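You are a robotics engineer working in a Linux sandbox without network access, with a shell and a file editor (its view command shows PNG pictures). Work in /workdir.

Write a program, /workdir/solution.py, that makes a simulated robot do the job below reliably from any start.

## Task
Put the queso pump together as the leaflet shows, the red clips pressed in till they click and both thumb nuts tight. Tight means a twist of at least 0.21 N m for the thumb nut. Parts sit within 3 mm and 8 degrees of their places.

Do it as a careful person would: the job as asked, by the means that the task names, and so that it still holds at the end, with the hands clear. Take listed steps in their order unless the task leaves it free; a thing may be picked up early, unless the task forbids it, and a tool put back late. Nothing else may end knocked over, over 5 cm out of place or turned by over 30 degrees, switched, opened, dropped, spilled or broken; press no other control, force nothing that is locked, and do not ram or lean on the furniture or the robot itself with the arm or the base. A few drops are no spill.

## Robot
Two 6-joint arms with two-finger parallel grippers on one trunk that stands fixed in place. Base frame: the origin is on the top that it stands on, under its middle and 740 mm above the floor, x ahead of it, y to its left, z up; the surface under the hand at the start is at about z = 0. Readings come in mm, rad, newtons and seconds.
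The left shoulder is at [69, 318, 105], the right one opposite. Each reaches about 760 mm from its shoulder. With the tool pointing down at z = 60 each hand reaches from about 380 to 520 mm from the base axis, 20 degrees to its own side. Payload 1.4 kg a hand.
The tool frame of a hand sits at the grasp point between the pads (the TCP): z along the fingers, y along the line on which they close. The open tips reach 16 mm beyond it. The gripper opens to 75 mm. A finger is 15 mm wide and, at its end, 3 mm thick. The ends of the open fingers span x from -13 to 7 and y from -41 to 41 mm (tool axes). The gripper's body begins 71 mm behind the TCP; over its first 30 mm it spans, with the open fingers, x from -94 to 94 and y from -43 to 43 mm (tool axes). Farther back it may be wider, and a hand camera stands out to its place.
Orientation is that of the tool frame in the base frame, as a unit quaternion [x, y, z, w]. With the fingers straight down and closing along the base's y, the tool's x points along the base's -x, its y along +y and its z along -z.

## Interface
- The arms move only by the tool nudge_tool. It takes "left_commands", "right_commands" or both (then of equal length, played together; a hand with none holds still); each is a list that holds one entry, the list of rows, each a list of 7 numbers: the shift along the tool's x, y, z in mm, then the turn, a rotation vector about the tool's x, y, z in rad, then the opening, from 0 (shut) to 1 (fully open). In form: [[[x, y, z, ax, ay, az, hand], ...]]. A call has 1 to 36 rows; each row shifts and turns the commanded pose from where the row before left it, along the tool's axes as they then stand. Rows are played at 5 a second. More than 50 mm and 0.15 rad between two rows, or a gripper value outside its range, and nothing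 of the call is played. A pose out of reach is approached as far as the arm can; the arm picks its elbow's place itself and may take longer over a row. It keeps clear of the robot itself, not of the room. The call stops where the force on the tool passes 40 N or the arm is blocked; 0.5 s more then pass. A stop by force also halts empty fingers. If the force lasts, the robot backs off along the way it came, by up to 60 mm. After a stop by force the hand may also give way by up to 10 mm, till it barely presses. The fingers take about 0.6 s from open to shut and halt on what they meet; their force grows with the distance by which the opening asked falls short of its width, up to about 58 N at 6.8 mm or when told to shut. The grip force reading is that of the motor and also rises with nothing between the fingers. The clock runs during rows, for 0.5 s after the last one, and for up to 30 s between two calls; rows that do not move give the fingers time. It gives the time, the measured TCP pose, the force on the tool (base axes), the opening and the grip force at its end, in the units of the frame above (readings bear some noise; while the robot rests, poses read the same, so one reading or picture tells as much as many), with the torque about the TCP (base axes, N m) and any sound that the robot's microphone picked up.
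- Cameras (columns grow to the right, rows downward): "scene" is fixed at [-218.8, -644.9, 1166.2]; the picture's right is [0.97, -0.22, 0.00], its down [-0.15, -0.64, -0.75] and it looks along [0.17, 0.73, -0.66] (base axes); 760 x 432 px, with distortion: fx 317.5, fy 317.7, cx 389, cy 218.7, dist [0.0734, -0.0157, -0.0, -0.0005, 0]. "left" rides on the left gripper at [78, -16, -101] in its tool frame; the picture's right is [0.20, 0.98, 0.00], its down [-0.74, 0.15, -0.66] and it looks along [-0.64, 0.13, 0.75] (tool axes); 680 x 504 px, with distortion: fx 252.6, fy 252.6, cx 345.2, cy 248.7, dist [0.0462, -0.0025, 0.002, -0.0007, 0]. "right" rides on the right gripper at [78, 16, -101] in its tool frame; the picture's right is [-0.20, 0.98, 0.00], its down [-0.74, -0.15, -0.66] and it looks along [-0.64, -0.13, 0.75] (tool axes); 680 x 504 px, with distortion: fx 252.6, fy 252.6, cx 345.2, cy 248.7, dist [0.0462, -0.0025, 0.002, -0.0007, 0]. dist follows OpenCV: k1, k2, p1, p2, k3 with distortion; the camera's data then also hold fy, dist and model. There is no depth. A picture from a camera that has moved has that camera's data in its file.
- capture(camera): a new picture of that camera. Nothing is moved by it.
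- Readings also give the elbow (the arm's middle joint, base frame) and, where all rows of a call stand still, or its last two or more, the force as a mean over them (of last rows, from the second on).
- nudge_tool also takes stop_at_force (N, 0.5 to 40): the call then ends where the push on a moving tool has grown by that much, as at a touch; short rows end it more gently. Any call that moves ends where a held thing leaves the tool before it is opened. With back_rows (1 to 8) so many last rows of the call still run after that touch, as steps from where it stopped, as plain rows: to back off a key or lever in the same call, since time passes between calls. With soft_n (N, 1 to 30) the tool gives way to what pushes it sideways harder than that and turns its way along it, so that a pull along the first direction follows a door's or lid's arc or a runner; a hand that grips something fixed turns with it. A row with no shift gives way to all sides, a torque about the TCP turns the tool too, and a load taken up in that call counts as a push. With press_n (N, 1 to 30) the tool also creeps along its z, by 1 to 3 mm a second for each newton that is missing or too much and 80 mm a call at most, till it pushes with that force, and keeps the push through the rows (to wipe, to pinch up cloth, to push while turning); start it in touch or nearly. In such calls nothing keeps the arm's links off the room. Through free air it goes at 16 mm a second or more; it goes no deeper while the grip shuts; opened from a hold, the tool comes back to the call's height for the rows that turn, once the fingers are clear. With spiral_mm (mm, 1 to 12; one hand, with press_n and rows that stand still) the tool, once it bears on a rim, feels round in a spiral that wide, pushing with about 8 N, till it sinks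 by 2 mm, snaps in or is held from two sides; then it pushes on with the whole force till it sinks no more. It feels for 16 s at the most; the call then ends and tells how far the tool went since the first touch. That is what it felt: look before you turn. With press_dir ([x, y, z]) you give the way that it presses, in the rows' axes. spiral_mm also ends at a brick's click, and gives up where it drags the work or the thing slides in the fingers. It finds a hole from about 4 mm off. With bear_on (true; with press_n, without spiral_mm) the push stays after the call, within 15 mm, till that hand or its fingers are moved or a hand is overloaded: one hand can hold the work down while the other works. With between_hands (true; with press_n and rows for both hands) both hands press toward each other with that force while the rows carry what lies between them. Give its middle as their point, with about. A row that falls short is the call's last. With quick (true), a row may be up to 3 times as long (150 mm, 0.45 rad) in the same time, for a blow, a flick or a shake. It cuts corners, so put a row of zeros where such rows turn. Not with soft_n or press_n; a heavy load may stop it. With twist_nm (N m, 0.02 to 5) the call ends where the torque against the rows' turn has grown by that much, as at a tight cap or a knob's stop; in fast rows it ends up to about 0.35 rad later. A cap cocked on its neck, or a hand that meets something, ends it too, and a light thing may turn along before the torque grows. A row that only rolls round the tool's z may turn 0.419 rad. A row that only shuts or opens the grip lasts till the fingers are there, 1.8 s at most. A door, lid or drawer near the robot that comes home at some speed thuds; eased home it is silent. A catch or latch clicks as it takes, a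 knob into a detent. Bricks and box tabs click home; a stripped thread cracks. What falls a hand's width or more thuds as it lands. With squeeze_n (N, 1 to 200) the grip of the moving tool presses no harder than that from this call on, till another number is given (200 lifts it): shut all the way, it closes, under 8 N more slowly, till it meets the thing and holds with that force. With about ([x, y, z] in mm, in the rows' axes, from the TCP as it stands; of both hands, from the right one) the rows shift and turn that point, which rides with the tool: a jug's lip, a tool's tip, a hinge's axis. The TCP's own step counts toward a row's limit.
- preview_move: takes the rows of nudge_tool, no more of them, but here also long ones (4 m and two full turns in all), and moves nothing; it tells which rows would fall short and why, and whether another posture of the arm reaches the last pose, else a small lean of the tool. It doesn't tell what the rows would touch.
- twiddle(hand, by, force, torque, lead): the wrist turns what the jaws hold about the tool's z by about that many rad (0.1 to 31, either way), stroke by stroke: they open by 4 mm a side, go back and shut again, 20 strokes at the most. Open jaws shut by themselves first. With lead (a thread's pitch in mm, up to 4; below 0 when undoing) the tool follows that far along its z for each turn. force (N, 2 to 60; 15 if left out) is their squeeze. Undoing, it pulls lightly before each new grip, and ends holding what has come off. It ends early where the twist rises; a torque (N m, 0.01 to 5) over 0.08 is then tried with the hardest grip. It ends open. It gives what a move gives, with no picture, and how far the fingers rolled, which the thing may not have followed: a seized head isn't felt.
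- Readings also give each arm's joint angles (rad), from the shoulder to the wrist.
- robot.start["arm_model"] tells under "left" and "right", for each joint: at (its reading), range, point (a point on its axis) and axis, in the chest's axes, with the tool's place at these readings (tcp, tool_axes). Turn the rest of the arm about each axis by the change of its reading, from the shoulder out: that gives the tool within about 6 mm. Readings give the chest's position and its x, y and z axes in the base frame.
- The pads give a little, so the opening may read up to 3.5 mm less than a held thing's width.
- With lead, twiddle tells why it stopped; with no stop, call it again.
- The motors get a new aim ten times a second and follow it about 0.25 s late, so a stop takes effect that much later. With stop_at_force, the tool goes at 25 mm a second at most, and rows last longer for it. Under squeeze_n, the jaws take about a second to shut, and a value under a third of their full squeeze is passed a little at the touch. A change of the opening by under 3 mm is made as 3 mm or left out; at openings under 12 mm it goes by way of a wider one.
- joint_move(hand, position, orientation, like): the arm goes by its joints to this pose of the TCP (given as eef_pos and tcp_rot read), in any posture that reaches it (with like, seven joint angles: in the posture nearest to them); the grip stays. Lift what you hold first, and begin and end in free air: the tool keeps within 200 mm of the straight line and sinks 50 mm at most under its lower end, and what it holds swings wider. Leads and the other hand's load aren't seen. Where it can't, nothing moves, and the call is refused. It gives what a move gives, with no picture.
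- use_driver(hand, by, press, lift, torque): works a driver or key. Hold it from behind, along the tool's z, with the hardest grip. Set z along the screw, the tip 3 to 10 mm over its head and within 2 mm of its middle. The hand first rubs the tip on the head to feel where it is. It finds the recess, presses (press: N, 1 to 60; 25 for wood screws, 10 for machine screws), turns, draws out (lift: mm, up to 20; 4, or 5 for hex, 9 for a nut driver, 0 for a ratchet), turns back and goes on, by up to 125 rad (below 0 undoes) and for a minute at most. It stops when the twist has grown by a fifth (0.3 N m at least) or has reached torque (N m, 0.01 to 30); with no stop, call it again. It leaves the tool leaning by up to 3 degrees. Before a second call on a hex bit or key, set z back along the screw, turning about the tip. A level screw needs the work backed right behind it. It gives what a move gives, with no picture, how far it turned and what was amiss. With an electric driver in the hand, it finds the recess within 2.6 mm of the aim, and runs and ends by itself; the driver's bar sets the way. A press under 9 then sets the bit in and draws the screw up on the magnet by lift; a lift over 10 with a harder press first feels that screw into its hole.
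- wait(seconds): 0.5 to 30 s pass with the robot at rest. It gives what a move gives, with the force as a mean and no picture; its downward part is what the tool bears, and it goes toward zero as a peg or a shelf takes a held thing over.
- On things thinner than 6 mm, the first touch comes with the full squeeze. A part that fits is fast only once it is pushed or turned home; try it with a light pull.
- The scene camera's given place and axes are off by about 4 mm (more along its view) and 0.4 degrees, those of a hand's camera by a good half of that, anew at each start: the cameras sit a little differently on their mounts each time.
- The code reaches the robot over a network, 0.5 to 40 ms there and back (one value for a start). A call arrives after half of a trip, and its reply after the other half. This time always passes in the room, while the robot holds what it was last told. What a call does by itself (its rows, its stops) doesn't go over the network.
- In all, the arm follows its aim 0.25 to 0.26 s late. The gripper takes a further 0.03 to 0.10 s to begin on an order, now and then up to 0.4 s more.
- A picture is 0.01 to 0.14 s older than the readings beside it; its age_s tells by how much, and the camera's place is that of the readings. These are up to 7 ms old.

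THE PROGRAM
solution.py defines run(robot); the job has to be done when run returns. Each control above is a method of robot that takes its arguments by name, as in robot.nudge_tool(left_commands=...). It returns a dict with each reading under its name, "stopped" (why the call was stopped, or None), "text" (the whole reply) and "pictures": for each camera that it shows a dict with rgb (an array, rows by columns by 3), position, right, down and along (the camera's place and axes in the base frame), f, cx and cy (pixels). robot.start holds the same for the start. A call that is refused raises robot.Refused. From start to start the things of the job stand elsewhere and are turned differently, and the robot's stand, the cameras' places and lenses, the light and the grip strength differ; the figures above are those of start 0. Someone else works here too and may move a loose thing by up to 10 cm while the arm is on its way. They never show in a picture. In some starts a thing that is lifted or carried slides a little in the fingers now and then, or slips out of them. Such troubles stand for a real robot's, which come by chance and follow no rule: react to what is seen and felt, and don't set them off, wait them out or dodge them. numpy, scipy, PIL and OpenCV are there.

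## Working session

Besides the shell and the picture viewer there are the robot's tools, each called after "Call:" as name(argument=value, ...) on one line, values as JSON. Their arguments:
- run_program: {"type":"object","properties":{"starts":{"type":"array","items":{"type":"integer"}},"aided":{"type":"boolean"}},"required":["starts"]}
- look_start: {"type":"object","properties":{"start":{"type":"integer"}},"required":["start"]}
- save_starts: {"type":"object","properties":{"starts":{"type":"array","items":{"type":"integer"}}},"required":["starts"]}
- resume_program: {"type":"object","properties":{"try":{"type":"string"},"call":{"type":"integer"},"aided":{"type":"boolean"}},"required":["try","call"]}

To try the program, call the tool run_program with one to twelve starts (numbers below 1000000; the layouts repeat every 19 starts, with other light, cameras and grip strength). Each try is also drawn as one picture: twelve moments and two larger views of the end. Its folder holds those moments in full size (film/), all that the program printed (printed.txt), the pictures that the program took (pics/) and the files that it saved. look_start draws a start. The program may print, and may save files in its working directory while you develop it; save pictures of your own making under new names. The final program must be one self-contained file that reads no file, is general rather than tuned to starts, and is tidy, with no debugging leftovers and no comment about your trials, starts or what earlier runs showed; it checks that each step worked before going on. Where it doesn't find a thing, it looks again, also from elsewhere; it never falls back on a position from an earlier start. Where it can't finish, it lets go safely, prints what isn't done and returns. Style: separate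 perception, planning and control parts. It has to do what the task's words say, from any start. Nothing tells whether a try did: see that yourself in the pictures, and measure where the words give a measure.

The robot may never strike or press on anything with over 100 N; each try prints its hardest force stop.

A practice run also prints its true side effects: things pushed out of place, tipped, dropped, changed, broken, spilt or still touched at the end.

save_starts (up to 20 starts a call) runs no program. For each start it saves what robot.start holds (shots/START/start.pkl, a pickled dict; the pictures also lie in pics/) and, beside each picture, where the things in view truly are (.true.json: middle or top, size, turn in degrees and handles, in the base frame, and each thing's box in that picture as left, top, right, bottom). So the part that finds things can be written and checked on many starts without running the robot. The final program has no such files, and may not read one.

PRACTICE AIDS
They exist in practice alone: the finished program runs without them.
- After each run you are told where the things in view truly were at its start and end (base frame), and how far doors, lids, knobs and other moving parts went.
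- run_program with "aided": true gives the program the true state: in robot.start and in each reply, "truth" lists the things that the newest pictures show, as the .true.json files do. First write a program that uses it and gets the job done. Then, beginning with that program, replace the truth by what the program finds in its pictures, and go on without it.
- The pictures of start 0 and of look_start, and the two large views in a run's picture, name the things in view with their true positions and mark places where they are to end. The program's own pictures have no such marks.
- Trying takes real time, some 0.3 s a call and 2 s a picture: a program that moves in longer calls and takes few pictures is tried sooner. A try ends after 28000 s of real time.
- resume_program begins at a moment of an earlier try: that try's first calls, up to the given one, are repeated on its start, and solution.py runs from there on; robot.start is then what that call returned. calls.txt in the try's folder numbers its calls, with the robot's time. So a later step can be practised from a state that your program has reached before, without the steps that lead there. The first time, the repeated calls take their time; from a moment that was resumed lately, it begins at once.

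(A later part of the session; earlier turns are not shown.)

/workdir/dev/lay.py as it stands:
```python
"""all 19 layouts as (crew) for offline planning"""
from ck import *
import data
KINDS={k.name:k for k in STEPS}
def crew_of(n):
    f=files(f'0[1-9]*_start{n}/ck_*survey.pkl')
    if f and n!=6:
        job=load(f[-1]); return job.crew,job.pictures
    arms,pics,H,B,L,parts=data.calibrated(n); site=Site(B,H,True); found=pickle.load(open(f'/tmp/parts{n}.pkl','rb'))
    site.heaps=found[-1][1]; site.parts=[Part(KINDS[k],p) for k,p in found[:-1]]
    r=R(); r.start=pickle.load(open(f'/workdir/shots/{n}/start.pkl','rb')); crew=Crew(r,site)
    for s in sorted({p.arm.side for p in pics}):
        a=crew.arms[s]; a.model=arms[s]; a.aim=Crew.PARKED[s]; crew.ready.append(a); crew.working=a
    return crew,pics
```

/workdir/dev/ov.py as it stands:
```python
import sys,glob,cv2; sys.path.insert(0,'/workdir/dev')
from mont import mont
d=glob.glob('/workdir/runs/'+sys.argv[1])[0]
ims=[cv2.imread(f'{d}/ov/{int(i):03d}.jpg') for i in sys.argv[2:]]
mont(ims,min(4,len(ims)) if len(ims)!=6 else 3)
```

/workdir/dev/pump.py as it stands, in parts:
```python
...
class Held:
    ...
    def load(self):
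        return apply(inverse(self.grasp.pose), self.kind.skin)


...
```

View /workdir/v.png

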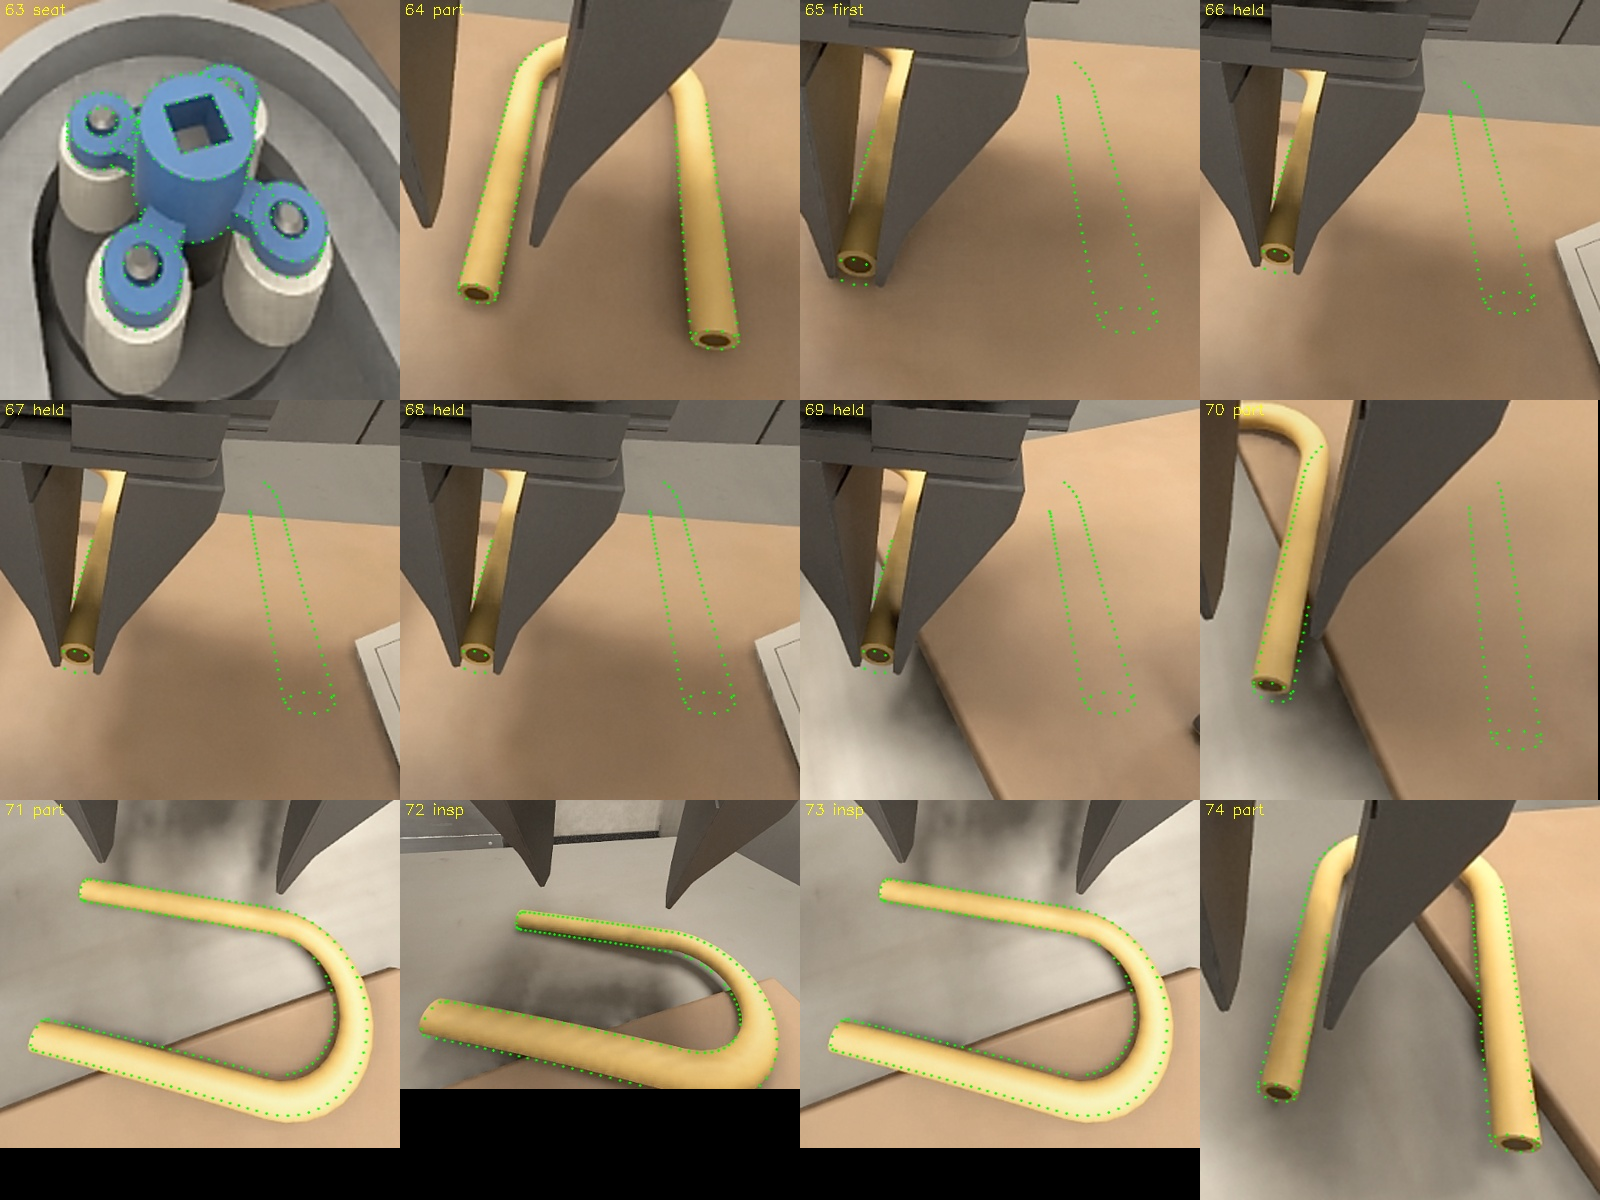

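```bash
cd /workdir; awk -F'[][ ]' '$2>=385 && $2<=530' runs/016_start27/log.txt | cut -c1-170 | grep -v '   housing'; python3 dev/ov.py 016_start27 98 99 100 101 102 103 104 105 106 107 108 109
```

```text
[386 624s]  follow_held 0.84/360 0.84/363 [-0. -0. -0.] [-0.1 -0.3 -0.1]deg w 31.3 ov94
[386 624s] places 70 left cost 4.7 seat None w 32/46 at [214. 529.  49.] lean 48
[388 632s]  follow_held 0.85/361 0.90/359 [-0.  -0.1 -0.4] [-0.   0.2  0. ]deg w 31.3 ov95
[391 637s] choose clip left cost 0.8 seat 0 w 12/26 at [229. 526.  50.] lean 10
[395 643s]  follow_part clip True 0.83/913 0.83/471 [228.2 531.3  28.3] tilt 0 ov96
[395 643s] inspected clip ['ov97', 'ov98']
[395 643s] choose clip left cost 0.8 seat 0 w 12/26 at [228. 528.  49.] lean 10
[397 647s]  follow_part clip True 0.89/289 0.89/288 [227.4 531.   28.1] tilt 0 ov99
[397 647s] choose clip left cost 0.5 seat 0 w 12/26 at [227. 528.  49.] lean 10
[399 651s]  land miss [-0.2  0.8 -0.5]
[401 653s]  first_held 0.92/191 [-0.7 -0.1 -3. ] [-0.6 -0.8 -1. ]deg w 11.5 ov100
[403 654s]  follow_held 0.89/191 0.88/191 [ 0.  -0.  -0.1] [ 0.  -0.1  0. ]deg w 11.2 ov101
[403 654s] places 9 left cost 0.8 seat 0 w 12/24 at [271. 380. 104.] lean 9
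[407 660s]   run () tip miss [-1.4  1.8 -2.8] [-0.2  0.5  0.1]deg F [-0.7 -0.2  0.6]
[408 660s]  follow_held 0.82/194 0.82/194 [ 0.  -0.  -0.1] [0.1 0.1 0.1]deg w 11.2 ov102
[410 664s]   run () tip miss [-0.9  0.3  0.5] [ 0.1 -0.2 -0. ]deg F [1.2 0.5 0.6]
[411 664s]  follow_held 0.85/194 0.86/194 [ 0.1 -0.  -0.1] [-0.1  0.1  0.1]deg w 11.2 ov103
[413 669s]   run (11.5,) tip miss [ 3.2  0.4 -4.9] [ 0.5 -0.6  0. ]deg F [-0.8  0.7  8.7]
[414 673s]   wiggle (3,) [273.9 379.8 119.5] F [0.1 1.1 5.9]
[415 678s]   wiggle (5,) [274.3 379.3 119.4] F [-1.  -0.9  4.2]
[416 682s]   wiggle (7,) [274.4 379.2 119.3] F [-2.4  0.5  4.1]
[416 682s] !! clip: it sticks 15 mm above its seat
[419 684s]  follow_held 0.87/188 0.88/185 [-0.2  0.   0.1] [ 0.1 -0.2  0.1]deg w 11.2 ov104
[419 684s] places 9 left cost 0.8 seat 0 w 12/24 at [271. 380. 104.] lean 9
[423 689s]   run () tip miss [ 0.9 -1.   0.1] [-0.1 -0.2 -0.3]deg F [0.1 1.  0. ]
[424 689s]  follow_held 0.89/191 0.78/221 [0.  0.  0.1] [-0.1  0.1 -0.1]deg w 11.2 ov105
[426 693s]   run () tip miss [-0.3  1.7 -1.1] [-0.2  0.2  0.2]deg F [1.  0.1 0.2]
[427 693s]  follow_held 0.89/191 0.88/194 [-0. -0. -0.] [ 0.1 -0.   0.1]deg w 11.2 ov106
[429 697s]   run () tip miss [-0.4 -0.9  1.1] [ 0.1 -0.  -0.2]deg F [0.8 0.2 0.9]
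[430 697s]  follow_held 0.88/194 0.87/238 [ 0. -0. -0.] [0.  0.  0.2]deg w 11.2 ov107
[432 701s]   run () tip miss [-0.5  0.9  0. ] [-0.1  0.3  0.2]deg F [0.7 1.3 0.6]
[433 701s]  follow_held 0.89/194 0.88/194 [-0.  0. -0.] [-0.1 -0.  -0.1]deg w 11.2 ov108
[435 706s]   run (11.5,) tip miss [ 1.8 -0.2 -4.9] [ 0.1 -1.2 -0.2]deg F [-1.1  0.8  7.4]
[436 710s]   wiggle (3,) [270.9 300.6 119.4] F [-1.4  0.6  7.1]
[437 715s]   wiggle (5,) [272.6 302.9 119.5] F [-1.2  1.4  5.4]
[438 719s]   wiggle (7,) [272.9 302.7 119.5] F [-1.7  2.2  4.7]
[438 719s] !! clip: it sticks 15 mm above its seat
[441 721s]  follow_held 0.86/194 0.87/194 [ 0.  -0.1 -0. ] [ 0.1 -0.   0. ]deg w 11.2 ov109
[441 721s] places 9 left cost 0.8 seat 0 w 12/24 at [271. 380. 104.] lean 9
[445 732s]   run () tip miss [ 0.5  0.1 -0.7] [ 0.1 -0.  -0. ]deg F [1.9 0.  0.8]
[446 732s]  follow_held 0.76/194 0.87/196 [0.4 0.  1.7] [ 0.1 -0.4 -0.1]deg w 11.2 ov110
[448 736s]   run () tip miss [-0.3  0.1 -0.1] [ 0.2  0.3 -0.1]deg F [1.9 1.1 0.7]
[449 736s]  follow_held 0.86/196 0.86/195 [-0.1 -0.   0. ] [-0.1 -0.1  0.1]deg w 11.2 ov111
[451 741s]   run (11.5,) tip miss [  0.   -1.2 -10.9] [-0.2  0.   0.1]deg F [ 1.8 -0.5  0.5]
[452 742s]   run (21.5,) tip miss [  0.1  -1.3 -19.5] [-0.2 -0.2  0.1]deg F [ 0.9 -0.4  4.1]
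[455 747s]   reply None {'heard': 'snap'}
[456 748s]   press True
[462 756s]  at seat clip 0.80 [ 0.3 -0.2 -2.2] [ 0.3  1.6 -0.5]deg ['ov112', 'ov113']
[462 756s] DONE clip
[462 756s] choose clip left cost 9.2 seat 0 w 12/26 at [234. 140.  38.] lean 10
[466 764s]  follow_part clip True 0.86/934 0.85/461 [236.7 128.3  27.5] tilt 0 ov114
[466 764s] inspected clip ['ov115', 'ov116']
[466 764s] choose clip left cost 0.8 seat 0 w 12/26 at [237. 131.  49.] lean 10
[468 769s]  follow_part clip True 0.81/288 0.80/286 [235.1 128.4  27.5] tilt 0 ov117
[468 769s] choose clip left cost 0.5 seat 0 w 12/26 at [235. 131.  49.] lean 10
[470 773s]  land miss [ 1.2 -0.2 -0.4]
[472 774s]  first_held 0.86/188 [-0.8  0.5 -1.1] [-1.3 -0.5 -2.8]deg w 11.2 ov118
[474 776s]  follow_held 0.87/188 0.87/187 [-0.  -0.1 -0. ] [ 0.  -0.1  0.2]deg w 11.2 ov119
[474 776s] places 3 left cost 0.3 seat 0 w 12/26 at [271. 379. 106.] lean 9
[479 788s]   run () tip miss [2.  0.3 0.6] [0.  0.3 0.2]deg F [1.8 0.1 1.3]
[480 788s]  follow_held 0.87/187 0.87/186 [-0.1  0.1  0.1] [-0.2 -0.3 -0. ]deg w 11.2 ov120
[482 792s]   run () tip miss [-1.2  0.6 -1.3] [ 0.4  0.2 -0.2]deg F [ 1.6 -0.4 -0.3]
[483 792s]  follow_held 0.83/187 0.81/233 [ 0.1 -0.1 -0. ] [0.3 0.  0.1]deg w 11.2 ov121
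[485 796s]   run () tip miss [ 1.  -0.9  0.4] [-0.2 -0.3 -0. ]deg F [ 1.2 -0.2  0.1]
[486 796s]  follow_held 0.80/190 0.83/197 [ 0. -0. -0.] [ 0.  -0.   0.1]deg w 11.2 ov122
[488 800s]   run () tip miss [-0.9  0.5 -0.6] [ 0.2  0.3 -0. ]deg F [1.  0.8 0.4]
[489 800s]  follow_held 0.86/190 0.87/194 [ 0.1 -0.  -0. ] [-0.   0.1  0. ]deg w 11.2 ov123
[491 805s]   run (11.5,) tip miss [ 1.7 -0.5 -4.6] [-0.3 -1.1 -0. ]deg F [ 2.2 -0.3  7.1]
[492 809s]   wiggle (3,) [272.9 378.7 121.2] F [-1.9  1.2  5.2]
[493 813s]   wiggle (5,) [273.6 378.8 121.4] F [-1.4  0.7  5.7]
[494 818s]   wiggle (7,) [275.7 380.9 121.2] F [-2.4  1.   3.8]
[494 818s] !! clip: it sticks 15 mm above its seat
[497 820s]  follow_held 0.88/190 0.92/193 [-0.1 -0.2 -0. ] [ 0.4 -0.2  0.4]deg w 11.2 ov124
[497 820s] places 3 left cost 0.3 seat 0 w 12/26 at [271. 378. 106.] lean 9
[501 825s]   run () tip miss [ 0.8 -0.4 -0.9] [ 0.1  0.3 -0.2]deg F [ 0.9 -0.9  0. ]
[502 825s]  follow_held 0.87/193 0.84/195 [ 0.4 -0.1 -0.1] [0.1 0.5 0.3]deg w 11.2 ov125
[504 829s]   run () tip miss [ 0.3  0.  -0.4] [-0.1  0.   0.3]deg F [ 0.3 -0.1  0.5]
[505 829s]  follow_held 0.87/196 0.83/203 [-0.1 -0.1 -0.1] [ 0.1 -0.1  0.3]deg w 11.2 ov126
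[507 834s]   run (11.5,) tip miss [ 1.9  1.4 -4.5] [ 0.3 -0.7 -0. ]deg F [ 0.3 -0.9  7.6]
[508 838s]   wiggle (3,) [272.  379.3 121.1] F [-0.3  1.5  5.6]
[509 842s]   wiggle (5,) [270.8 379.1 115.6] F [-1.   1.4  1. ]
[510 844s]   run (21.5,) tip miss [ -0.3   0.4 -19.1] [ 0.1 -0.   0. ]deg F [-0.2  1.   4. ]
[515 851s]   reply None {'heard': 'snap'}
[516 853s]   press True
[522 861s]  at seat clip 0.81 [-0.2 -0.4 -0.1] [ 0.6  0.  -1.7]deg ['ov127', 'ov128']
[522 861s] DONE clip
[522 861s] choose cover left cost 0.9 seat 0 w 47/61 at [416. 124.  61.] lean 10
[524 867s]  follow_part cover True 0.84/1600 0.84/1600 [419.9 124.6  35.8] tilt 0 ov129
[524 867s] choose cover left cost 0.6 seat 0 w 47/61 at [417. 125.  61.] lean 10
[528 874s]  land miss [ 1.  -0.7 -1. ]
[530 875s]  first_held 0.72/1836 [ 1.4 -0.5 -1.9] [-0.2 -0.  -0.3]deg w 47.4 ov130
```

View /workdir/v.png

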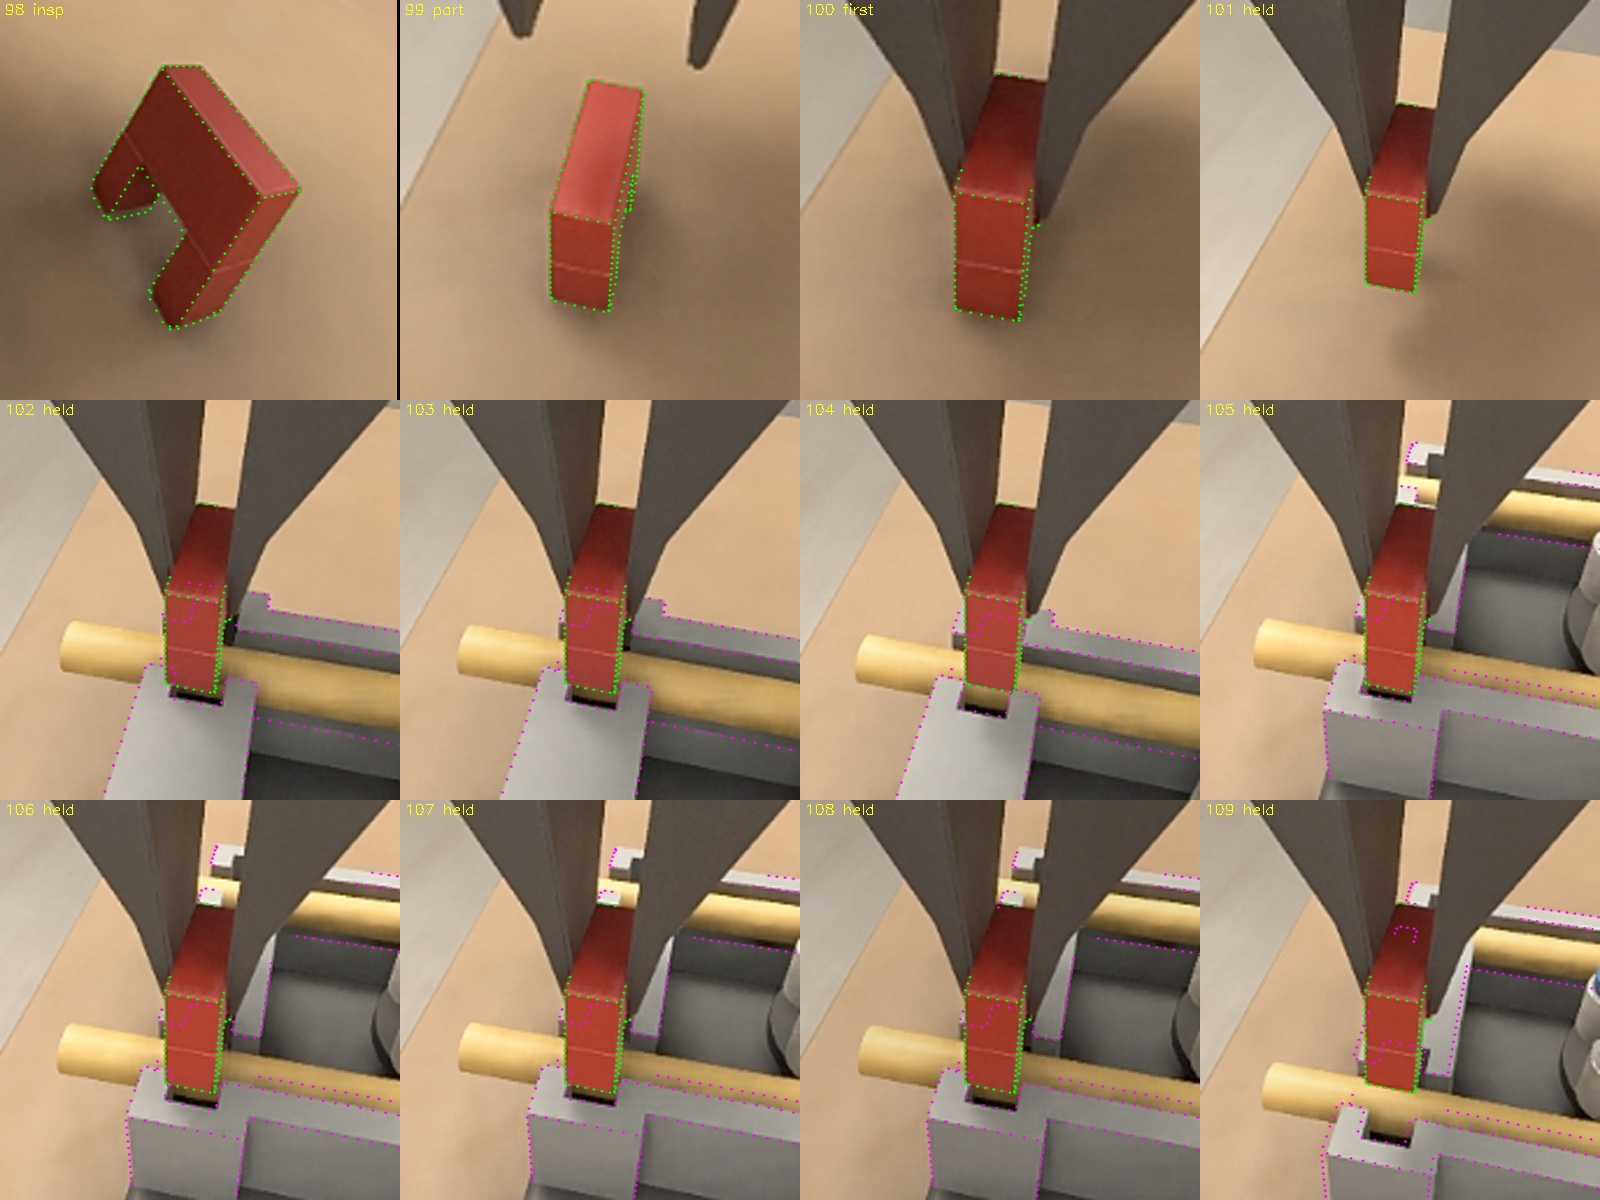

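```bash
cd /workdir; for s in 48 49 67; do echo "== $s"; cut -c1-190 runs/022_start$s/log.txt | grep -v -e '^  File' -e '^Trace' -e '^    ' -e '^$' -e 'hook error' -e 'Pickl' -e Attrib | head -48; done; sed -n 40,50p runs/022_start48/calls.txt | cut -c1-400
```

```text
== 48
[38 65s] housing [325.6 354.   12.1] 2.5 parts [('tube', [399.0, 578.0, 19.0]), ('cover', [409.0, 142.0, 36.0]), ('retainer', [304.0, 567.0, 21.0]), ('rotor', [182.0, 669.0, 28.0]), ('bush',
[38 65s] choose clip None
[42 103s]  follow_part clip True 0.80/927 0.86/492 [140.8 291.1  11.4] tilt 78 ov1
[42 103s] inspected clip ['ov2', 'ov3']
[42 103s] choose clip None
[43 110s]   reply fell short {}
[46 113s] !! clip: the left arm was stopped: fell short
[46 113s] choose clip None
[50 131s]  land miss [-0.5 -0.5  0.4]
[53 142s] PUSHED push clip [141. 291.  11.] by [ -6. 140.   0.] c4.1 lean 30 z[26. 19. 19.]
[61 155s] hunt clip [135. 431.  11.] True [142. 306.  24.]
[61 155s] choose clip None
[65 166s]  follow_part clip False 0.20/1201 0.25/660 [141.7 305.6  24.4] tilt 54 ov4
[65 166s] !! clip: it is not where it was
[71 175s] hunt clip [142. 306.  24.] True [140. 294.  12.]
[71 175s] choose clip None
[76 188s]  follow_part clip True 0.79/748 0.87/361 [140.4 293.1  12.2] tilt 90 ov5
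[76 188s] inspected clip ['ov6', 'ov7']
[76 188s] choose clip None
[77 193s]   reply fell short {}
[80 196s] !! clip: the left arm was stopped: fell short
[80 196s] choose clip None
[83 212s]  land miss [-0.8 -0.4  0.5]
[86 222s] PUSHED push clip [140. 293.  12.] by [ -6. 140.   0.] c4.4 lean 30 z[27. 20. 20.]
[94 236s] hunt clip [134. 433.  12.] True [141. 304.  22.]
[94 236s] choose clip None
[98 249s]  follow_part clip False 0.24/1201 0.24/565 [141.1 304.3  22.5] tilt 54 ov8
[98 249s] !! clip: it is not where it was
[104 259s] hunt clip [141. 304.  22.] True [137. 293.  11.]
[104 259s] choose clip None
[109 271s]  follow_part clip True 0.58/784 0.88/380 [138.  291.8  11.6] tilt 90 ov9
[109 271s] inspected clip ['ov10', 'ov11']
[109 271s] choose clip None
[110 277s]   reply fell short {}
[113 280s] !! clip: the left arm was stopped: fell short
[113 280s] choose clip None
[116 295s]  land miss [-0.7 -0.3  0.2]
[119 305s] PUSHED push clip [138. 292.  12.] by [ -6. 140.   0.] c4.9 lean 30 z[27. 20. 20.]
[127 321s] hunt clip [132. 432.  12.] True [136. 294.  11.]
[127 321s] choose clip None
[131 330s]  follow_part clip False 0.54/829 0.83/423 [136.  294.4  11.3] tilt 91 ov12
[131 330s] !! clip: it is not where it was
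[146 362s] hunt clip [136. 294.  11.] True [137. 295.  11.]
[146 362s] choose clip None
[150 374s]  follow_part clip True 0.84/855 0.84/366 [136.  292.3  11.1] tilt 90 ov13
[150 374s] inspected clip ['ov14', 'ov15']
[150 374s] choose clip None
[151 380s]   reply fell short {}
== 49
[39 66s] housing [324.9 346.6  12.2] -0.4 parts [('tube', [410.0, 568.0, 19.0]), ('cover', [398.0, 132.0, 37.0]), ('retainer', [151.0, 568.0, 20.0]), ('rotor', [300.0, 497.0, 28.0]), ('bush'
[39 66s] choose nut None
[44 103s]  follow_part nut True 0.87/706 0.88/315 [116.2 236.4   9.3] tilt 0 ov1
[44 103s] inspected nut ['ov2', 'ov3']
[44 103s] choose nut None
[49 118s]  land miss [ 1.5  0.2 -0.2]
[52 126s] PUSHED push nut [116. 236.   9.] by [ 20. -77.   0.] c2.3 lean 20 z[23. 16. 16.]
[59 136s] hunt nut [136. 159.   9.] True [113. 238.   9.]
[59 136s] choose nut None
[64 148s]  follow_part nut True 0.86/696 0.85/310 [113.2 237.7   9.5] tilt 0 ov4
[64 148s] inspected nut ['ov5', 'ov6']
[64 148s] choose nut None
[71 164s]  land miss [ 1.  -2.  -0.2]
[74 172s] PUSHED push nut [113. 238.   9.] by [ 20. -77.   0.] c2.4 lean 20 z[24. 17. 17.]
[81 182s] hunt nut [133. 160.   9.] True [113. 238.   9.]
[81 182s] choose nut None
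[86 191s]  follow_part nut True 0.88/697 0.90/310 [113.1 237.4   9.4] tilt 0 ov7
[86 191s] inspected nut ['ov8', 'ov9']
[86 191s] choose nut None
[91 205s]  land miss [ 0.4  0.  -0.1]
[94 212s] PUSHED push nut [113. 237.   9.] by [ 20. -77.   0.] c2.4 lean 20 z[23. 16. 16.]
[101 222s] hunt nut [133. 160.   9.] True [427. 582.  30.]
[101 222s] choose nut left cost 3.9 seat 0 w 30/42 at [427. 580.  45.] lean 8
[105 231s]  follow_part nut False 0.12/784 0.06/251 [427.2 582.2  29.8] tilt 27 ov10
[105 231s] !! nut: it is not where it was
[111 239s] hunt nut [427. 582.  30.] True [235. 473.  24.]
[111 239s] choose nut left cost 0.7 seat 0 w 30/44 at [234. 473.  38.] lean 0
[116 246s]  follow_part nut False 0.16/550 0.22/302 [234.7 473.3  24.2] tilt 10 ov11
[116 246s] !! nut: it is not where it was
[129 269s] hunt nut [235. 473.  24.] True [111. 238.   9.]
[129 269s] choose nut None
[133 277s]  follow_part nut True 0.90/557 0.86/302 [112.6 238.3   8.7] tilt 0 ov12
[133 277s] inspected nut ['ov13', 'ov14']
[133 277s] choose nut None
[138 289s]  land miss [0.4 0.3 0.5]
[141 297s] PUSHED push nut [113. 238.   9.] by [ 20. -77.   0.] c2.4 lean 20 z[23. 16. 16.]
[148 306s] hunt nut [133. 161.   9.] True [111. 250.   9.]
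[148 306s] choose nut None
[152 316s]  follow_part nut True 0.91/565 0.90/254 [111.5 249.1   9. ] tilt 0 ov15
[152 316s] inspected nut ['ov16', 'ov17']
[152 316s] choose nut None
[160 332s]  land miss [0.8 1.4 0.3]
[163 342s] PUSHED push nut [112. 249.   9.] by [  28. -106.    0.] c3.5 lean 30 z[24. 17. 17.]
[170 357s] hunt nut [139. 143.   9.] True [113. 249.   9.]
[170 357s] choose nut None
[175 369s]  follow_part nut True 0.89/643 0.88/305 [112.5 249.2   9.1] tilt 0 ov18
[175 369s] inspected nut ['ov19', 'ov20']
[175 369s] choose nut None
== 67
[36 60s] housing [325.  354.3  12.2] 2.5 parts [('tube', [400.0, 581.0, 19.0]), ('cover', [409.0, 142.0, 35.0]), ('retainer', [302.0, 568.0, 21.0]), ('rotor', [180.0, 669.0, 28.0]), ('bush',
[36 60s] choose clip None
[40 96s]  follow_part clip True 0.81/927 0.87/487 [140.  290.8  11.4] tilt 78 ov1
[40 96s] inspected clip ['ov2', 'ov3']
[40 96s] choose clip None
[41 103s]   reply fell short {}
[44 106s] !! clip: the left arm was stopped: fell short
[44 106s] choose clip None
[48 124s]  land miss [-1.1 -0.9  0.5]
[51 134s] PUSHED push clip [140. 291.  11.] by [ -6. 140.   0.] c4.0 lean 30 z[25. 18. 18.]
[73 178s] hunt clip [134. 431.  11.] False False
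[79 197s] hunt clip None True [138. 297.  17.]
[79 197s] choose clip None
[83 206s]  follow_part clip False 0.33/764 0.46/414 [138.  296.8  16.7] tilt 94 ov4
[83 206s] !! clip: it is not where it was
[86 212s]   reply fell short {}
[89 216s] !! the left arm was stopped: fell short
[91 220s] hunt clip [138. 297.  17.] True [140. 293.  12.]
[91 220s] choose clip None
[95 231s]  follow_part clip False 0.65/805 0.43/407 [139.7 293.3  12.2] tilt 88 ov5
[95 231s] !! clip: it is not where it was
[110 261s] hunt clip [140. 293.  12.] True [140. 293.  13.]
[110 261s] choose clip None
[114 274s]  follow_part clip True 0.82/816 0.79/430 [140.4 294.1  12. ] tilt 88 ov6
[114 274s] inspected clip ['ov7', 'ov8']
[114 274s] choose clip None
[115 286s]   reply fell short {}
[118 289s] !! clip: the left arm was stopped: fell short
[118 289s] choose clip None
[122 307s]  land miss [-0.6  0.1  0.1]
[125 317s] PUSHED push clip [140. 294.  12.] by [ -6. 140.   0.] c4.2 lean 30 z[27. 20. 20.]
[139 344s] hunt clip [134. 434.  12.] True [137. 295.  12.]
[139 344s] choose clip None
[144 356s]  follow_part clip True 0.84/807 0.81/420 [138.6 295.3  11.6] tilt 90 ov9
[144 356s] inspected clip ['ov10', 'ov11']
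[144 356s] choose clip None
[145 367s]   reply fell short {}
[148 371s] !! clip: the left arm was stopped: fell short
[148 371s] choose clip None
[152 387s]  land miss [-1.1 -1.1 -0.6]
[155 398s] PUSHED push clip [139. 295.  12.] by [ -6. 140.   0.] c4.0 lean 30 z[27. 20. 20.]
[176 441s] hunt clip [132. 435.  12.] True [205. -74.  20.]
[176 441s] choose clip left cost 18.0 seat 0 w 32/46 at [204. -75.  26.] lean 26
[181 451s]  follow_part clip False 0.21/908 0.26/401 [205.3 -74.   19.9] tilt 136 ov12
[181 451s] !! clip: it is not where it was
[205 503s] hunt clip [205. -74.  20.] True [127. 283.  19.]
[205 503s] choose clip None
[209 525s]  follow_part clip False 0.21/976 0.21/406 [126.5 282.9  19.3] tilt 82 ov13
40 95.3 s capture
41 103.3 s nudge_tool
42 103.4 s capture
43 109.6 s nudge_tool
44 110.4 s joint_move
45 111.9 s nudge_tool
46 112.7 s joint_move
47 125.6 s nudge_tool
48 127.6 s nudge_tool
49 128.7 s nudge_tool
50 131.2 s nudge_tool
```

```bash
cd /workdir; cat dev/t_push.py dev/ck.py dev/rec.py; cat src/30_kinematics*
```

```text
from lay import *
lean=lambda T:180-tilt_of(T)/DEG
rng=np.random.default_rng(1)
for n in [int(a) for a in sys.argv[1:]]:
    crew,_=crew_of(n); site=crew.site
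    for p in site.parts: p.pose=site.settled(p.kind,p.pose) if site.depth(p.kind,p.pose)>1 else p.pose
    for a in crew.arms.values(): a.aim=Crew.PARKED[a.side]; a.width=75
    part=min(site.parts,key=lambda p:norm(p.middle[:2]-PILLARS[:2],axis=1).min()); site.parts=[p for p in site.parts if STEPS.index(p.kind)>=STEPS.index(part.kind)]; print(n,part.kind.name,part.middle.round())
    for t in range(5):
        for a in crew.ready: a.model.errors[:6]=(a.model.USUAL+rng.normal(0,1,30)*a.model.SPREAD)[:6]
        t0=time.time(); h=Handling(crew); _,r=h.choose([part]); p=h.choose_push(part); arm=crew.ready[0]
        l=f'   err{(arm.model.errors[3:6]/DEG).round()} views {[len(views_of(crew.navigator(a),part.middle,(150,190,240,320))) for a in crew.ready]} pick {r and f"c{r.cost:.1f} s{r.opening-r.grasp.width:.0f}"}'
        if p:
            nav=crew.navigator(crew.arms[p.side]); T=p.tools[0]
            try: nav.route(Crew.PARKED[p.side],nav.above(T,30,p.opening),p.opening); r=''
            except Setback: r='NOPATH'
            l+=f' | {p.side[0]} c{p.cost:.1f} by{p.shift[:2].round()} lean{lean(T):.0f} tip{apply(T,FINGERTIP).round()} z{apply(p.tools,FINGERTIP)[[3,-1],2].round()} op{p.opening} {r}'
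        print(l,f'{time.time()-t0:.0f}s',flush=True)
import sys; sys.path.insert(0,'/workdir/dev')
import pump as P; from pump import *; import pickle,glob,time,hook,os
from mont import mont,up,gam,flip
from data import draw
np.set_printoptions(precision=2,suppress=True,linewidth=190)
class R:
    n=0
    class Refused(Exception): pass
    def preview_move(s,**k): return {'text':''}
def load(path):
    d=hook.Dev.__new__(hook.Dev); d.G=vars(P); d.robot=R(); return d.load(path if os.path.exists(path) else sorted(glob.glob('/workdir/runs/'+path))[0])
def files(pat): return sorted(glob.glob('/workdir/runs/'+pat))
def short(f): return f.split('/')[-2][:3]+'s'+f.split('/')[-2].split('start')[1]+':'+f.split('_')[-3 if 'seat' in f or 'picked' in f else -2]
def st(a,b,p): d=step_between(a,b,p); return f'{d[3:].round(1)} {(d[:3]/DEG).round(1)}'
"""development: records every call and reply"""
import pickle,time,os
class Rec:
    def __init__(s,robot,record=True):
        s.r=robot; s.start=robot.start; s.Refused=robot.Refused; s.f=open('rec.pkl' if record else os.devnull,'wb'); pickle.dump(('start',{},robot.start),s.f); s.n=0; s.time=robot.start.get('time',0); s.truth=[]; s.last=None
    def __getattr__(s,name):
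        fn=getattr(s.r,name)
        def call(**kw):
            s.n+=1
            try: r=fn(**kw)
            except s.Refused as e:
                pickle.dump((name,kw,('refused',str(e))),s.f); s.f.flush(); raise
            s.time=r.get('time',s.time); s.truth=r.get('truth') or s.truth; s.last=r
            pickle.dump((name,kw,r),s.f); s.f.flush(); return r
        return call
def load(path):
    out=[]
    with open(path,'rb') as f:
        while True:
            try: out.append(pickle.load(f))
            except EOFError: return out
# ----------------------------------------------------------------------------------------------
# Kinematics
# ----------------------------------------------------------------------------------------------

# An arm with its upper arm upright and the tool straight ahead: each joint's axis and its
# place from the joint before.  All angles in this program count from that posture.
AXES = (Z, Y, Y, Y, Z, X)
LINKS = np.array([(0, 0, 0), (20, 0, 105), (0, 0, 264), (245, 0, 60), (74, 0, 0), (0, 0, 0)], float)
TOOL = shift((166.3, 0, -44)) @ turn(Y, np.pi / 2)
UPRIGHT_READING = np.array([0, 0, np.pi / 2, 0, np.pi / 2, 0])
READ_JOINTS = [0, 1, 3, 4, 5, 6]
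MIRROR = {'left': np.array([-1, 1, 1, 1, 1, -1]), 'right': np.array([1, 1, 1, 1, -1, 1])}
FOOT = {'left': np.array([60.0, 300.0, 0.0]), 'right': np.array([60.0, -300.0, 0.0])}
MAST = 54.0                          # the radius of the trunk, which stands at the origin
PILLARS = np.array([FOOT['left'][:2], FOOT['right'][:2], (0, 0)])
# The weight of each link in N, and its middle in that link's frame.
WEIGHTS = ((1, 14.4, (0, 0, 132)), (2, 9.6, (122, 0, 30)), (3, 4.6, (37, 0, 20)),
           (4, 3.9, (35, 0, 0)), (5, 6.9, (66, 0, 0)))
STIFFNESS = np.array([80.0, 80.0, 80.0, 10.0, 10.0, 10.0])


def link_frames(joints):
    """The frames of the six links and of the tool, from the arm's foot."""
    frames, frame = [], np.eye(4)
    for index, (axis, link) in enumerate(zip(AXES, LINKS)):
        frame = frame @ shift(link) @ turn(axis, joints[..., index])
        frames.append(frame)
    return frames + [frame @ TOOL]


def joints_for(tools):
    """The angles that put the tool at poses taken from the arm's foot; NaN where too far."""
    hands = tools @ inverse(TOOL)
    x, y, z = np.moveaxis(place_of(hands), -1, 0)
    swing = np.arctan2(y, x)
    wrist = turn(Z, -swing) @ hands
    pitch = np.arctan2(-wrist[..., 2, 0], wrist[..., 0, 0]) % (2 * np.pi)
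    pitch = np.where(pitch > 1.25 * np.pi, pitch - 2 * np.pi, pitch)
    out = np.hypot(x, y) - LINKS[1, 0] - LINKS[4, 0] * np.cos(pitch)
    up = z - LINKS[1, 2] + LINKS[4, 0] * np.sin(pitch)
    upper, fore, span = norm(LINKS[2]), norm(LINKS[3]), np.hypot(out, up)
    with np.errstate(invalid='ignore'):
        shoulder = np.arctan2(out, up) - np.arccos((upper ** 2 + span ** 2 - fore ** 2) / (2 * upper * span))
        elbow = np.arccos((span ** 2 - upper ** 2 - fore ** 2) / (2 * upper * fore))
    elbow = elbow - np.arctan2(LINKS[3, 0], LINKS[3, 2])
    return np.stack([swing, shoulder, elbow, pitch - shoulder - elbow,
                     np.arcsin(np.clip(wrist[..., 1, 0], -1, 1)),
                     np.arctan2(-wrist[..., 1, 2], wrist[..., 1, 1])], axis=-1)


def jacobian(joints):
    """How the tool turns (rows 0 to 2) and shifts (rows 3 to 5) with each joint."""
    frames = link_frames(joints)
    axes = np.array([frame[:3, :3] @ axis for frame, axis in zip(frames, AXES)])
    return np.c_[axes, np.cross(axes, place_of(frames[6]) - place_of(np.array(frames[:6])))].T


def gravity_torques(joints):
    """What the arm's own weight puts on each joint, in N m."""
    frames = link_frames(joints)
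    torques = np.zeros(np.shape(joints))
    for link, weight, middle in WEIGHTS:
        for index in range(1, link + 1):
            lever = apply(frames[link], middle) - place_of(frames[index])
            axis = frames[index][..., :3, :3] @ AXES[index]
            torques[..., index] += np.sum(np.cross(lever, -weight * Z) * axis, -1) / 1000
    return torques


class ArmModel:
    """One arm, with the errors that lie between its motors' readings and its true pose.

    The errors come six at a time: the joints' zeros, the turn and shift of the arm's foot,
    those of the camera's mount, the joints' give in rad per N m, and their play.
    """

    GIVE = np.array([0, 0.6, 0.5, 4, 3, 3]) * 1e-3
    PLAY = np.array([0.15, 0.15, 0.15, 0.15, 0.11, 0.07]) * DEG
    USUAL = np.r_[np.zeros(7), -0.85 * DEG, np.zeros(10), GIVE, PLAY]
    SPREAD = np.r_[np.array([1, 1, 1, 3, 3, 3, 0.3, 0.3, 0.1]) * DEG, 12, 6, 5,
                   np.full(3, 0.3 * DEG), np.full(3, 2.0), GIVE / 2 + 1e-5, PLAY / 2]

    def __init__(self, side, ranges, mount, sample_picture):
        self.side, self.mount, self.sample_picture = side, mount, sample_picture
        limits = (np.array(ranges)[READ_JOINTS].T - UPRIGHT_READING) * MIRROR[side]
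        self.low, self.high = limits.min(0), limits.max(0)
        self.errors = self.USUAL.copy()

    @property
    def foot(self):
        return shift(FOOT[self.side] + self.errors[9:12]) @ turn(self.errors[6:9])

    @property
    def camera(self):
        """The camera's pose in the tool frame."""
        return moved(self.mount, self.errors[12:18], place_of(self.mount))

    def slip(self, joints, heading):
        """True angles less read ones, after the motors last went the way of heading (-1 to 1)."""
        load = gravity_torques(joints)
        slack = np.clip(load / 0.05 - heading, -1, 1)
        return self.errors[:6] + self.errors[18:24] * load + self.errors[24:] * slack

    def tool(self, joints):
        return self.foot @ link_frames(joints)[6]

    def solve(self, tools):
        return joints_for(inverse(self.foot) @ tools)

    def room(self, joints):
        """How far true angles stay from the nearest limit; below zero if out of reach."""
        zero = self.errors[:6]
        room = np.minimum(joints - self.low - np.maximum(zero, 0), self.high + np.minimum(zero, 0) - joints)
        return np.nan_to_num(room.min(-1), nan=-1.0)

    def raised(self, joints, height):
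        """The posture with the tool higher by so much and the wrist's joints as they were."""
        joints = joints.copy()
        for _ in range(4):
            joints[1:3] += np.linalg.lstsq(jacobian(joints)[3:, 1:3], height / 4 * Z, rcond=None)[0]
        return joints
```

```bash
cd /workdir; ls runs/022_start48 runs/022_start48/pics | head -60; cat dev/lay.py; cat shots/10/*scene.true.json 2>/dev/null | head -c 300; ls shots/10 shots/10/pics
```

```text
runs/022_start48:
calls.txt
ck_0038_survey.pkl
ck_0042_insp_clip.pkl
ck_0076_insp_clip.pkl
ck_0109_insp_clip.pkl
ck_0150_insp_clip.pkl
film
film.png
log.txt
ov
pics
printed.txt
solution.py

runs/022_start48/pics:
000_left.json
000_left.png
000_right.json
000_right.png
000_scene.json
000_scene.png
005_left.json
005_left.png
007_left.json
007_left.png
009_left.json
009_left.png
012_left.json
012_left.png
015_left.json
015_left.png
017_left.json
017_left.png
019_left.json
019_left.png
022_left.json
022_left.png
024_left.json
024_left.png
027_left.json
027_left.png
029_left.json
029_left.png
032_left.json
032_left.png
034_left.json
034_left.png
037_left.json
037_left.png
039_left.json
039_left.png
042_left.json
042_left.png
044_left.json
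044_left.png
047_left.json
047_left.png
050_left.json
050_left.png
"""all 19 layouts as (crew) for offline planning"""
from ck import *
import data
KINDS={k.name:k for k in STEPS}
def crew_of(n):
    f=files(f'0[1-9]*_start{n}/ck_*survey.pkl')
    if f and n!=6:
        job=load(f[-1]); return job.crew,job.pictures
    arms,pics,H,B,L,parts=data.calibrated(n); site=Site(B,H,True); found=pickle.load(open(f'/tmp/parts{n}.pkl','rb'))
    site.heaps=found[-1][1]; site.parts=[Part(KINDS[k],p) for k,p in found[:-1]]
    r=R(); r.start=pickle.load(open(f'/workdir/shots/{n}/start.pkl','rb')); crew=Crew(r,site)
    for s in sorted({p.arm.side for p in pics}):
        a=crew.arms[s]; a.model=arms[s]; a.aim=Crew.PARKED[s]; crew.ready.append(a); crew.working=a
    return crew,pics
shots/10:
pics
start.pkl

shots/10/pics:
000_left.json
000_left.png
000_left.true.json
000_right.json
000_right.png
000_right.true.json
000_scene.json
000_scene.png
000_scene.true.json
```

```bash
cd /workdir; python3 -c "
import cv2,numpy as np
ims=[cv2.imread(f) for f in ['runs/022_start48/pics/042_left.png','runs/022_start48/pics/044_left.png']]
import glob
fs=sorted(glob.glob('runs/022_start49/pics/0[34]*_left.png')); print(fs)
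ims+= [cv2.imread(f) for f in fs[-2:]]
cv2.imwrite('v.png',np.vstack([np.hstack(ims[:2]),np.hstack(ims[2:])]))
"; python3 -c "
import json
for n in (10,11):
    d=json.load(open(f'/workdir/shots/{n}/pics/000_scene.true.json'))
    for t in (d if isinstance(d,list) else d.get('things',d)): print(n,{k:v for k,v in t.items() if k!='box'} if isinstance(t,dict) else t)
" | cut -c1-170
```

```text
['runs/022_start49/pics/030_left.png', 'runs/022_start49/pics/033_left.png', 'runs/022_start49/pics/035_left.png', 'runs/022_start49/pics/038_left.png', 'runs/022_start49/pics/040_left.png', 'runs/022_start49/pics/043_left.png', 'runs/022_start49/pics/045_left.png', 'runs/022_start49/pics/048_left.png']
10 {'name': 'pump housing', 'centre': [316.0, 356.0, 70.0], 'size': [172.0, 166.0, 116.0], 'yaw': -87.0, 'tilt': 0, 'foot_top_z': [12.0, 128.0]}
10 {'name': 'black rotor', 'centre': [183.0, 670.0, 29.0], 'size': [58.0, 58.0, 34.0], 'yaw': -173.0, 'tilt': 0, 'foot_top_z': [12.0, 46.0]}
10 {'name': 'white roller', 'centre': [160.0, 51.0, 10.0], 'size': [19.0, 18.0, 20.0], 'yaw': -147.0, 'tilt': 0, 'foot_top_z': [0.0, 20.0]}
10 {'name': 'white roller', 'centre': [271.0, 36.0, 22.0], 'size': [19.0, 18.0, 20.0], 'yaw': -69.0, 'tilt': 0, 'foot_top_z': [12.0, 32.0]}
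10 {'name': 'blue retainer', 'centre': [304.0, 570.0, 22.0], 'size': [45.0, 45.0, 20.0], 'yaw': -87.0, 'tilt': 0, 'foot_top_z': [12.0, 32.0]}
10 {'name': 'pump tube', 'centre': [402.0, 582.0, 19.0], 'size': [93.0, 164.0, 14.0], 'yaw': 3.0, 'tilt': 0, 'foot_top_z': [12.0, 26.0]}
10 {'name': 'clear cover', 'centre': [411.0, 145.0, 35.0], 'size': [172.0, 120.0, 47.0], 'yaw': -87.0, 'tilt': 0, 'foot_top_z': [12.0, 59.0]}
10 {'name': 'red tube clip', 'centre': [142.0, 295.0, 13.0], 'size': [32.0, 12.0, 33.0], 'yaw': 135.0, 'tilt': 77, 'foot_top_z': [0.0, 25.0]}
10 {'name': 'thumb nut', 'centre': [240.0, 227.0, 21.0], 'size': [30.0, 30.0, 18.0], 'yaw': 163.0, 'tilt': 0, 'foot_top_z': [12.0, 30.0]}
10 {'name': 'thumb nut', 'centre': [257.0, 98.0, 21.0], 'size': [30.0, 30.0, 18.0], 'yaw': 126.0, 'tilt': 0, 'foot_top_z': [12.0, 30.0]}
10 {'name': 'brown prep board', 'centre': [427.0, 361.0, 6.0], 'size': [660.0, 540.0, 12.0], 'yaw': -87.0, 'tilt': 0, 'foot_top_z': [0.0, 12.0]}
10 {'name': 'queso pump leaflet', 'centre': [594.0, 368.0, 145.0], 'size': [420.0, 193.0, 265.0], 'yaw': -87.0, 'tilt': 0, 'foot_top_z': [12.0, 277.0]}
10 {'name': 'loose red shirt', 'centre': [272.0, -147.0, 44.0], 'corners': [[335.0, -72.0, 61.0], [181.0, -76.0, 3.0], [208.0, -295.0, 7.0], [357.0, -249.0, 2.0]], 'top_z
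11 {'name': 'pump housing', 'centre': [325.0, 350.0, 70.0], 'size': [172.0, 166.0, 116.0], 'yaw': -90.0, 'tilt': 0, 'foot_top_z': [12.0, 128.0]}
11 {'name': 'bronze bush', 'centre': [233.0, 473.0, 17.0], 'size': [36.0, 34.0, 9.0], 'yaw': 44.0, 'tilt': 0, 'foot_top_z': [12.0, 21.0]}
11 {'name': 'black rotor', 'centre': [311.0, 500.0, 29.0], 'size': [58.0, 58.0, 34.0], 'yaw': -90.0, 'tilt': 0, 'foot_top_z': [12.0, 46.0]}
11 {'name': 'white roller', 'centre': [260.0, 673.0, 22.0], 'size': [19.0, 18.0, 20.0], 'yaw': -122.0, 'tilt': 0, 'foot_top_z': [12.0, 32.0]}
11 {'name': 'white roller', 'centre': [217.0, 678.0, 22.0], 'size': [19.0, 18.0, 20.0], 'yaw': -35.0, 'tilt': 0, 'foot_top_z': [12.0, 32.0]}
11 {'name': 'white roller', 'centre': [148.0, 60.0, 10.0], 'size': [19.0, 18.0, 20.0], 'yaw': -7.0, 'tilt': 0, 'foot_top_z': [0.0, 20.0]}
11 {'name': 'white roller', 'centre': [319.0, 35.0, 22.0], 'size': [19.0, 18.0, 20.0], 'yaw': -98.0, 'tilt': 0, 'foot_top_z': [12.0, 32.0]}
11 {'name': 'blue retainer', 'centre': [161.0, 570.0, 21.0], 'size': [45.0, 45.0, 20.0], 'yaw': -165.0, 'tilt': 28, 'foot_top_z': [-1.0, 42.0]}
11 {'name': 'pump tube', 'centre': [421.0, 572.0, 19.0], 'size': [93.0, 164.0, 14.0], 'yaw': 0.0, 'tilt': 0, 'foot_top_z': [12.0, 26.0]}
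11 {'name': 'clear cover', 'centre': [411.0, 135.0, 35.0], 'size': [172.0, 120.0, 47.0], 'yaw': -90.0, 'tilt': 0, 'foot_top_z': [12.0, 59.0]}
11 {'name': 'red tube clip', 'centre': [237.0, 235.0, 18.0], 'size': [32.0, 12.0, 33.0], 'yaw': 38.0, 'tilt': 90, 'foot_top_z': [12.0, 24.0]}
11 {'name': 'red tube clip', 'centre': [226.0, 135.0, 29.0], 'size': [32.0, 12.0, 33.0], 'yaw': -90.0, 'tilt': 0, 'foot_top_z': [12.0, 45.0]}
11 {'name': 'thumb nut', 'centre': [128.0, 239.0, 9.0], 'size': [30.0, 30.0, 18.0], 'yaw': 131.0, 'tilt': 0, 'foot_top_z': [0.0, 18.0]}
11 {'name': 'thumb nut', 'centre': [304.0, 107.0, 21.0], 'size': [30.0, 30.0, 18.0], 'yaw': -117.0, 'tilt': 0, 'foot_top_z': [12.0, 30.0]}
11 {'name': 'brown prep board', 'centre': [436.0, 350.0, 6.0], 'size': [660.0, 540.0, 12.0], 'yaw': -90.0, 'tilt': 0, 'foot_top_z': [0.0, 12.0]}
11 {'name': 'queso pump leaflet', 'centre': [603.0, 350.0, 145.0], 'size': [420.0, 193.0, 265.0], 'yaw': -90.0, 'tilt': 0, 'foot_top_z': [12.0, 277.0]}
```

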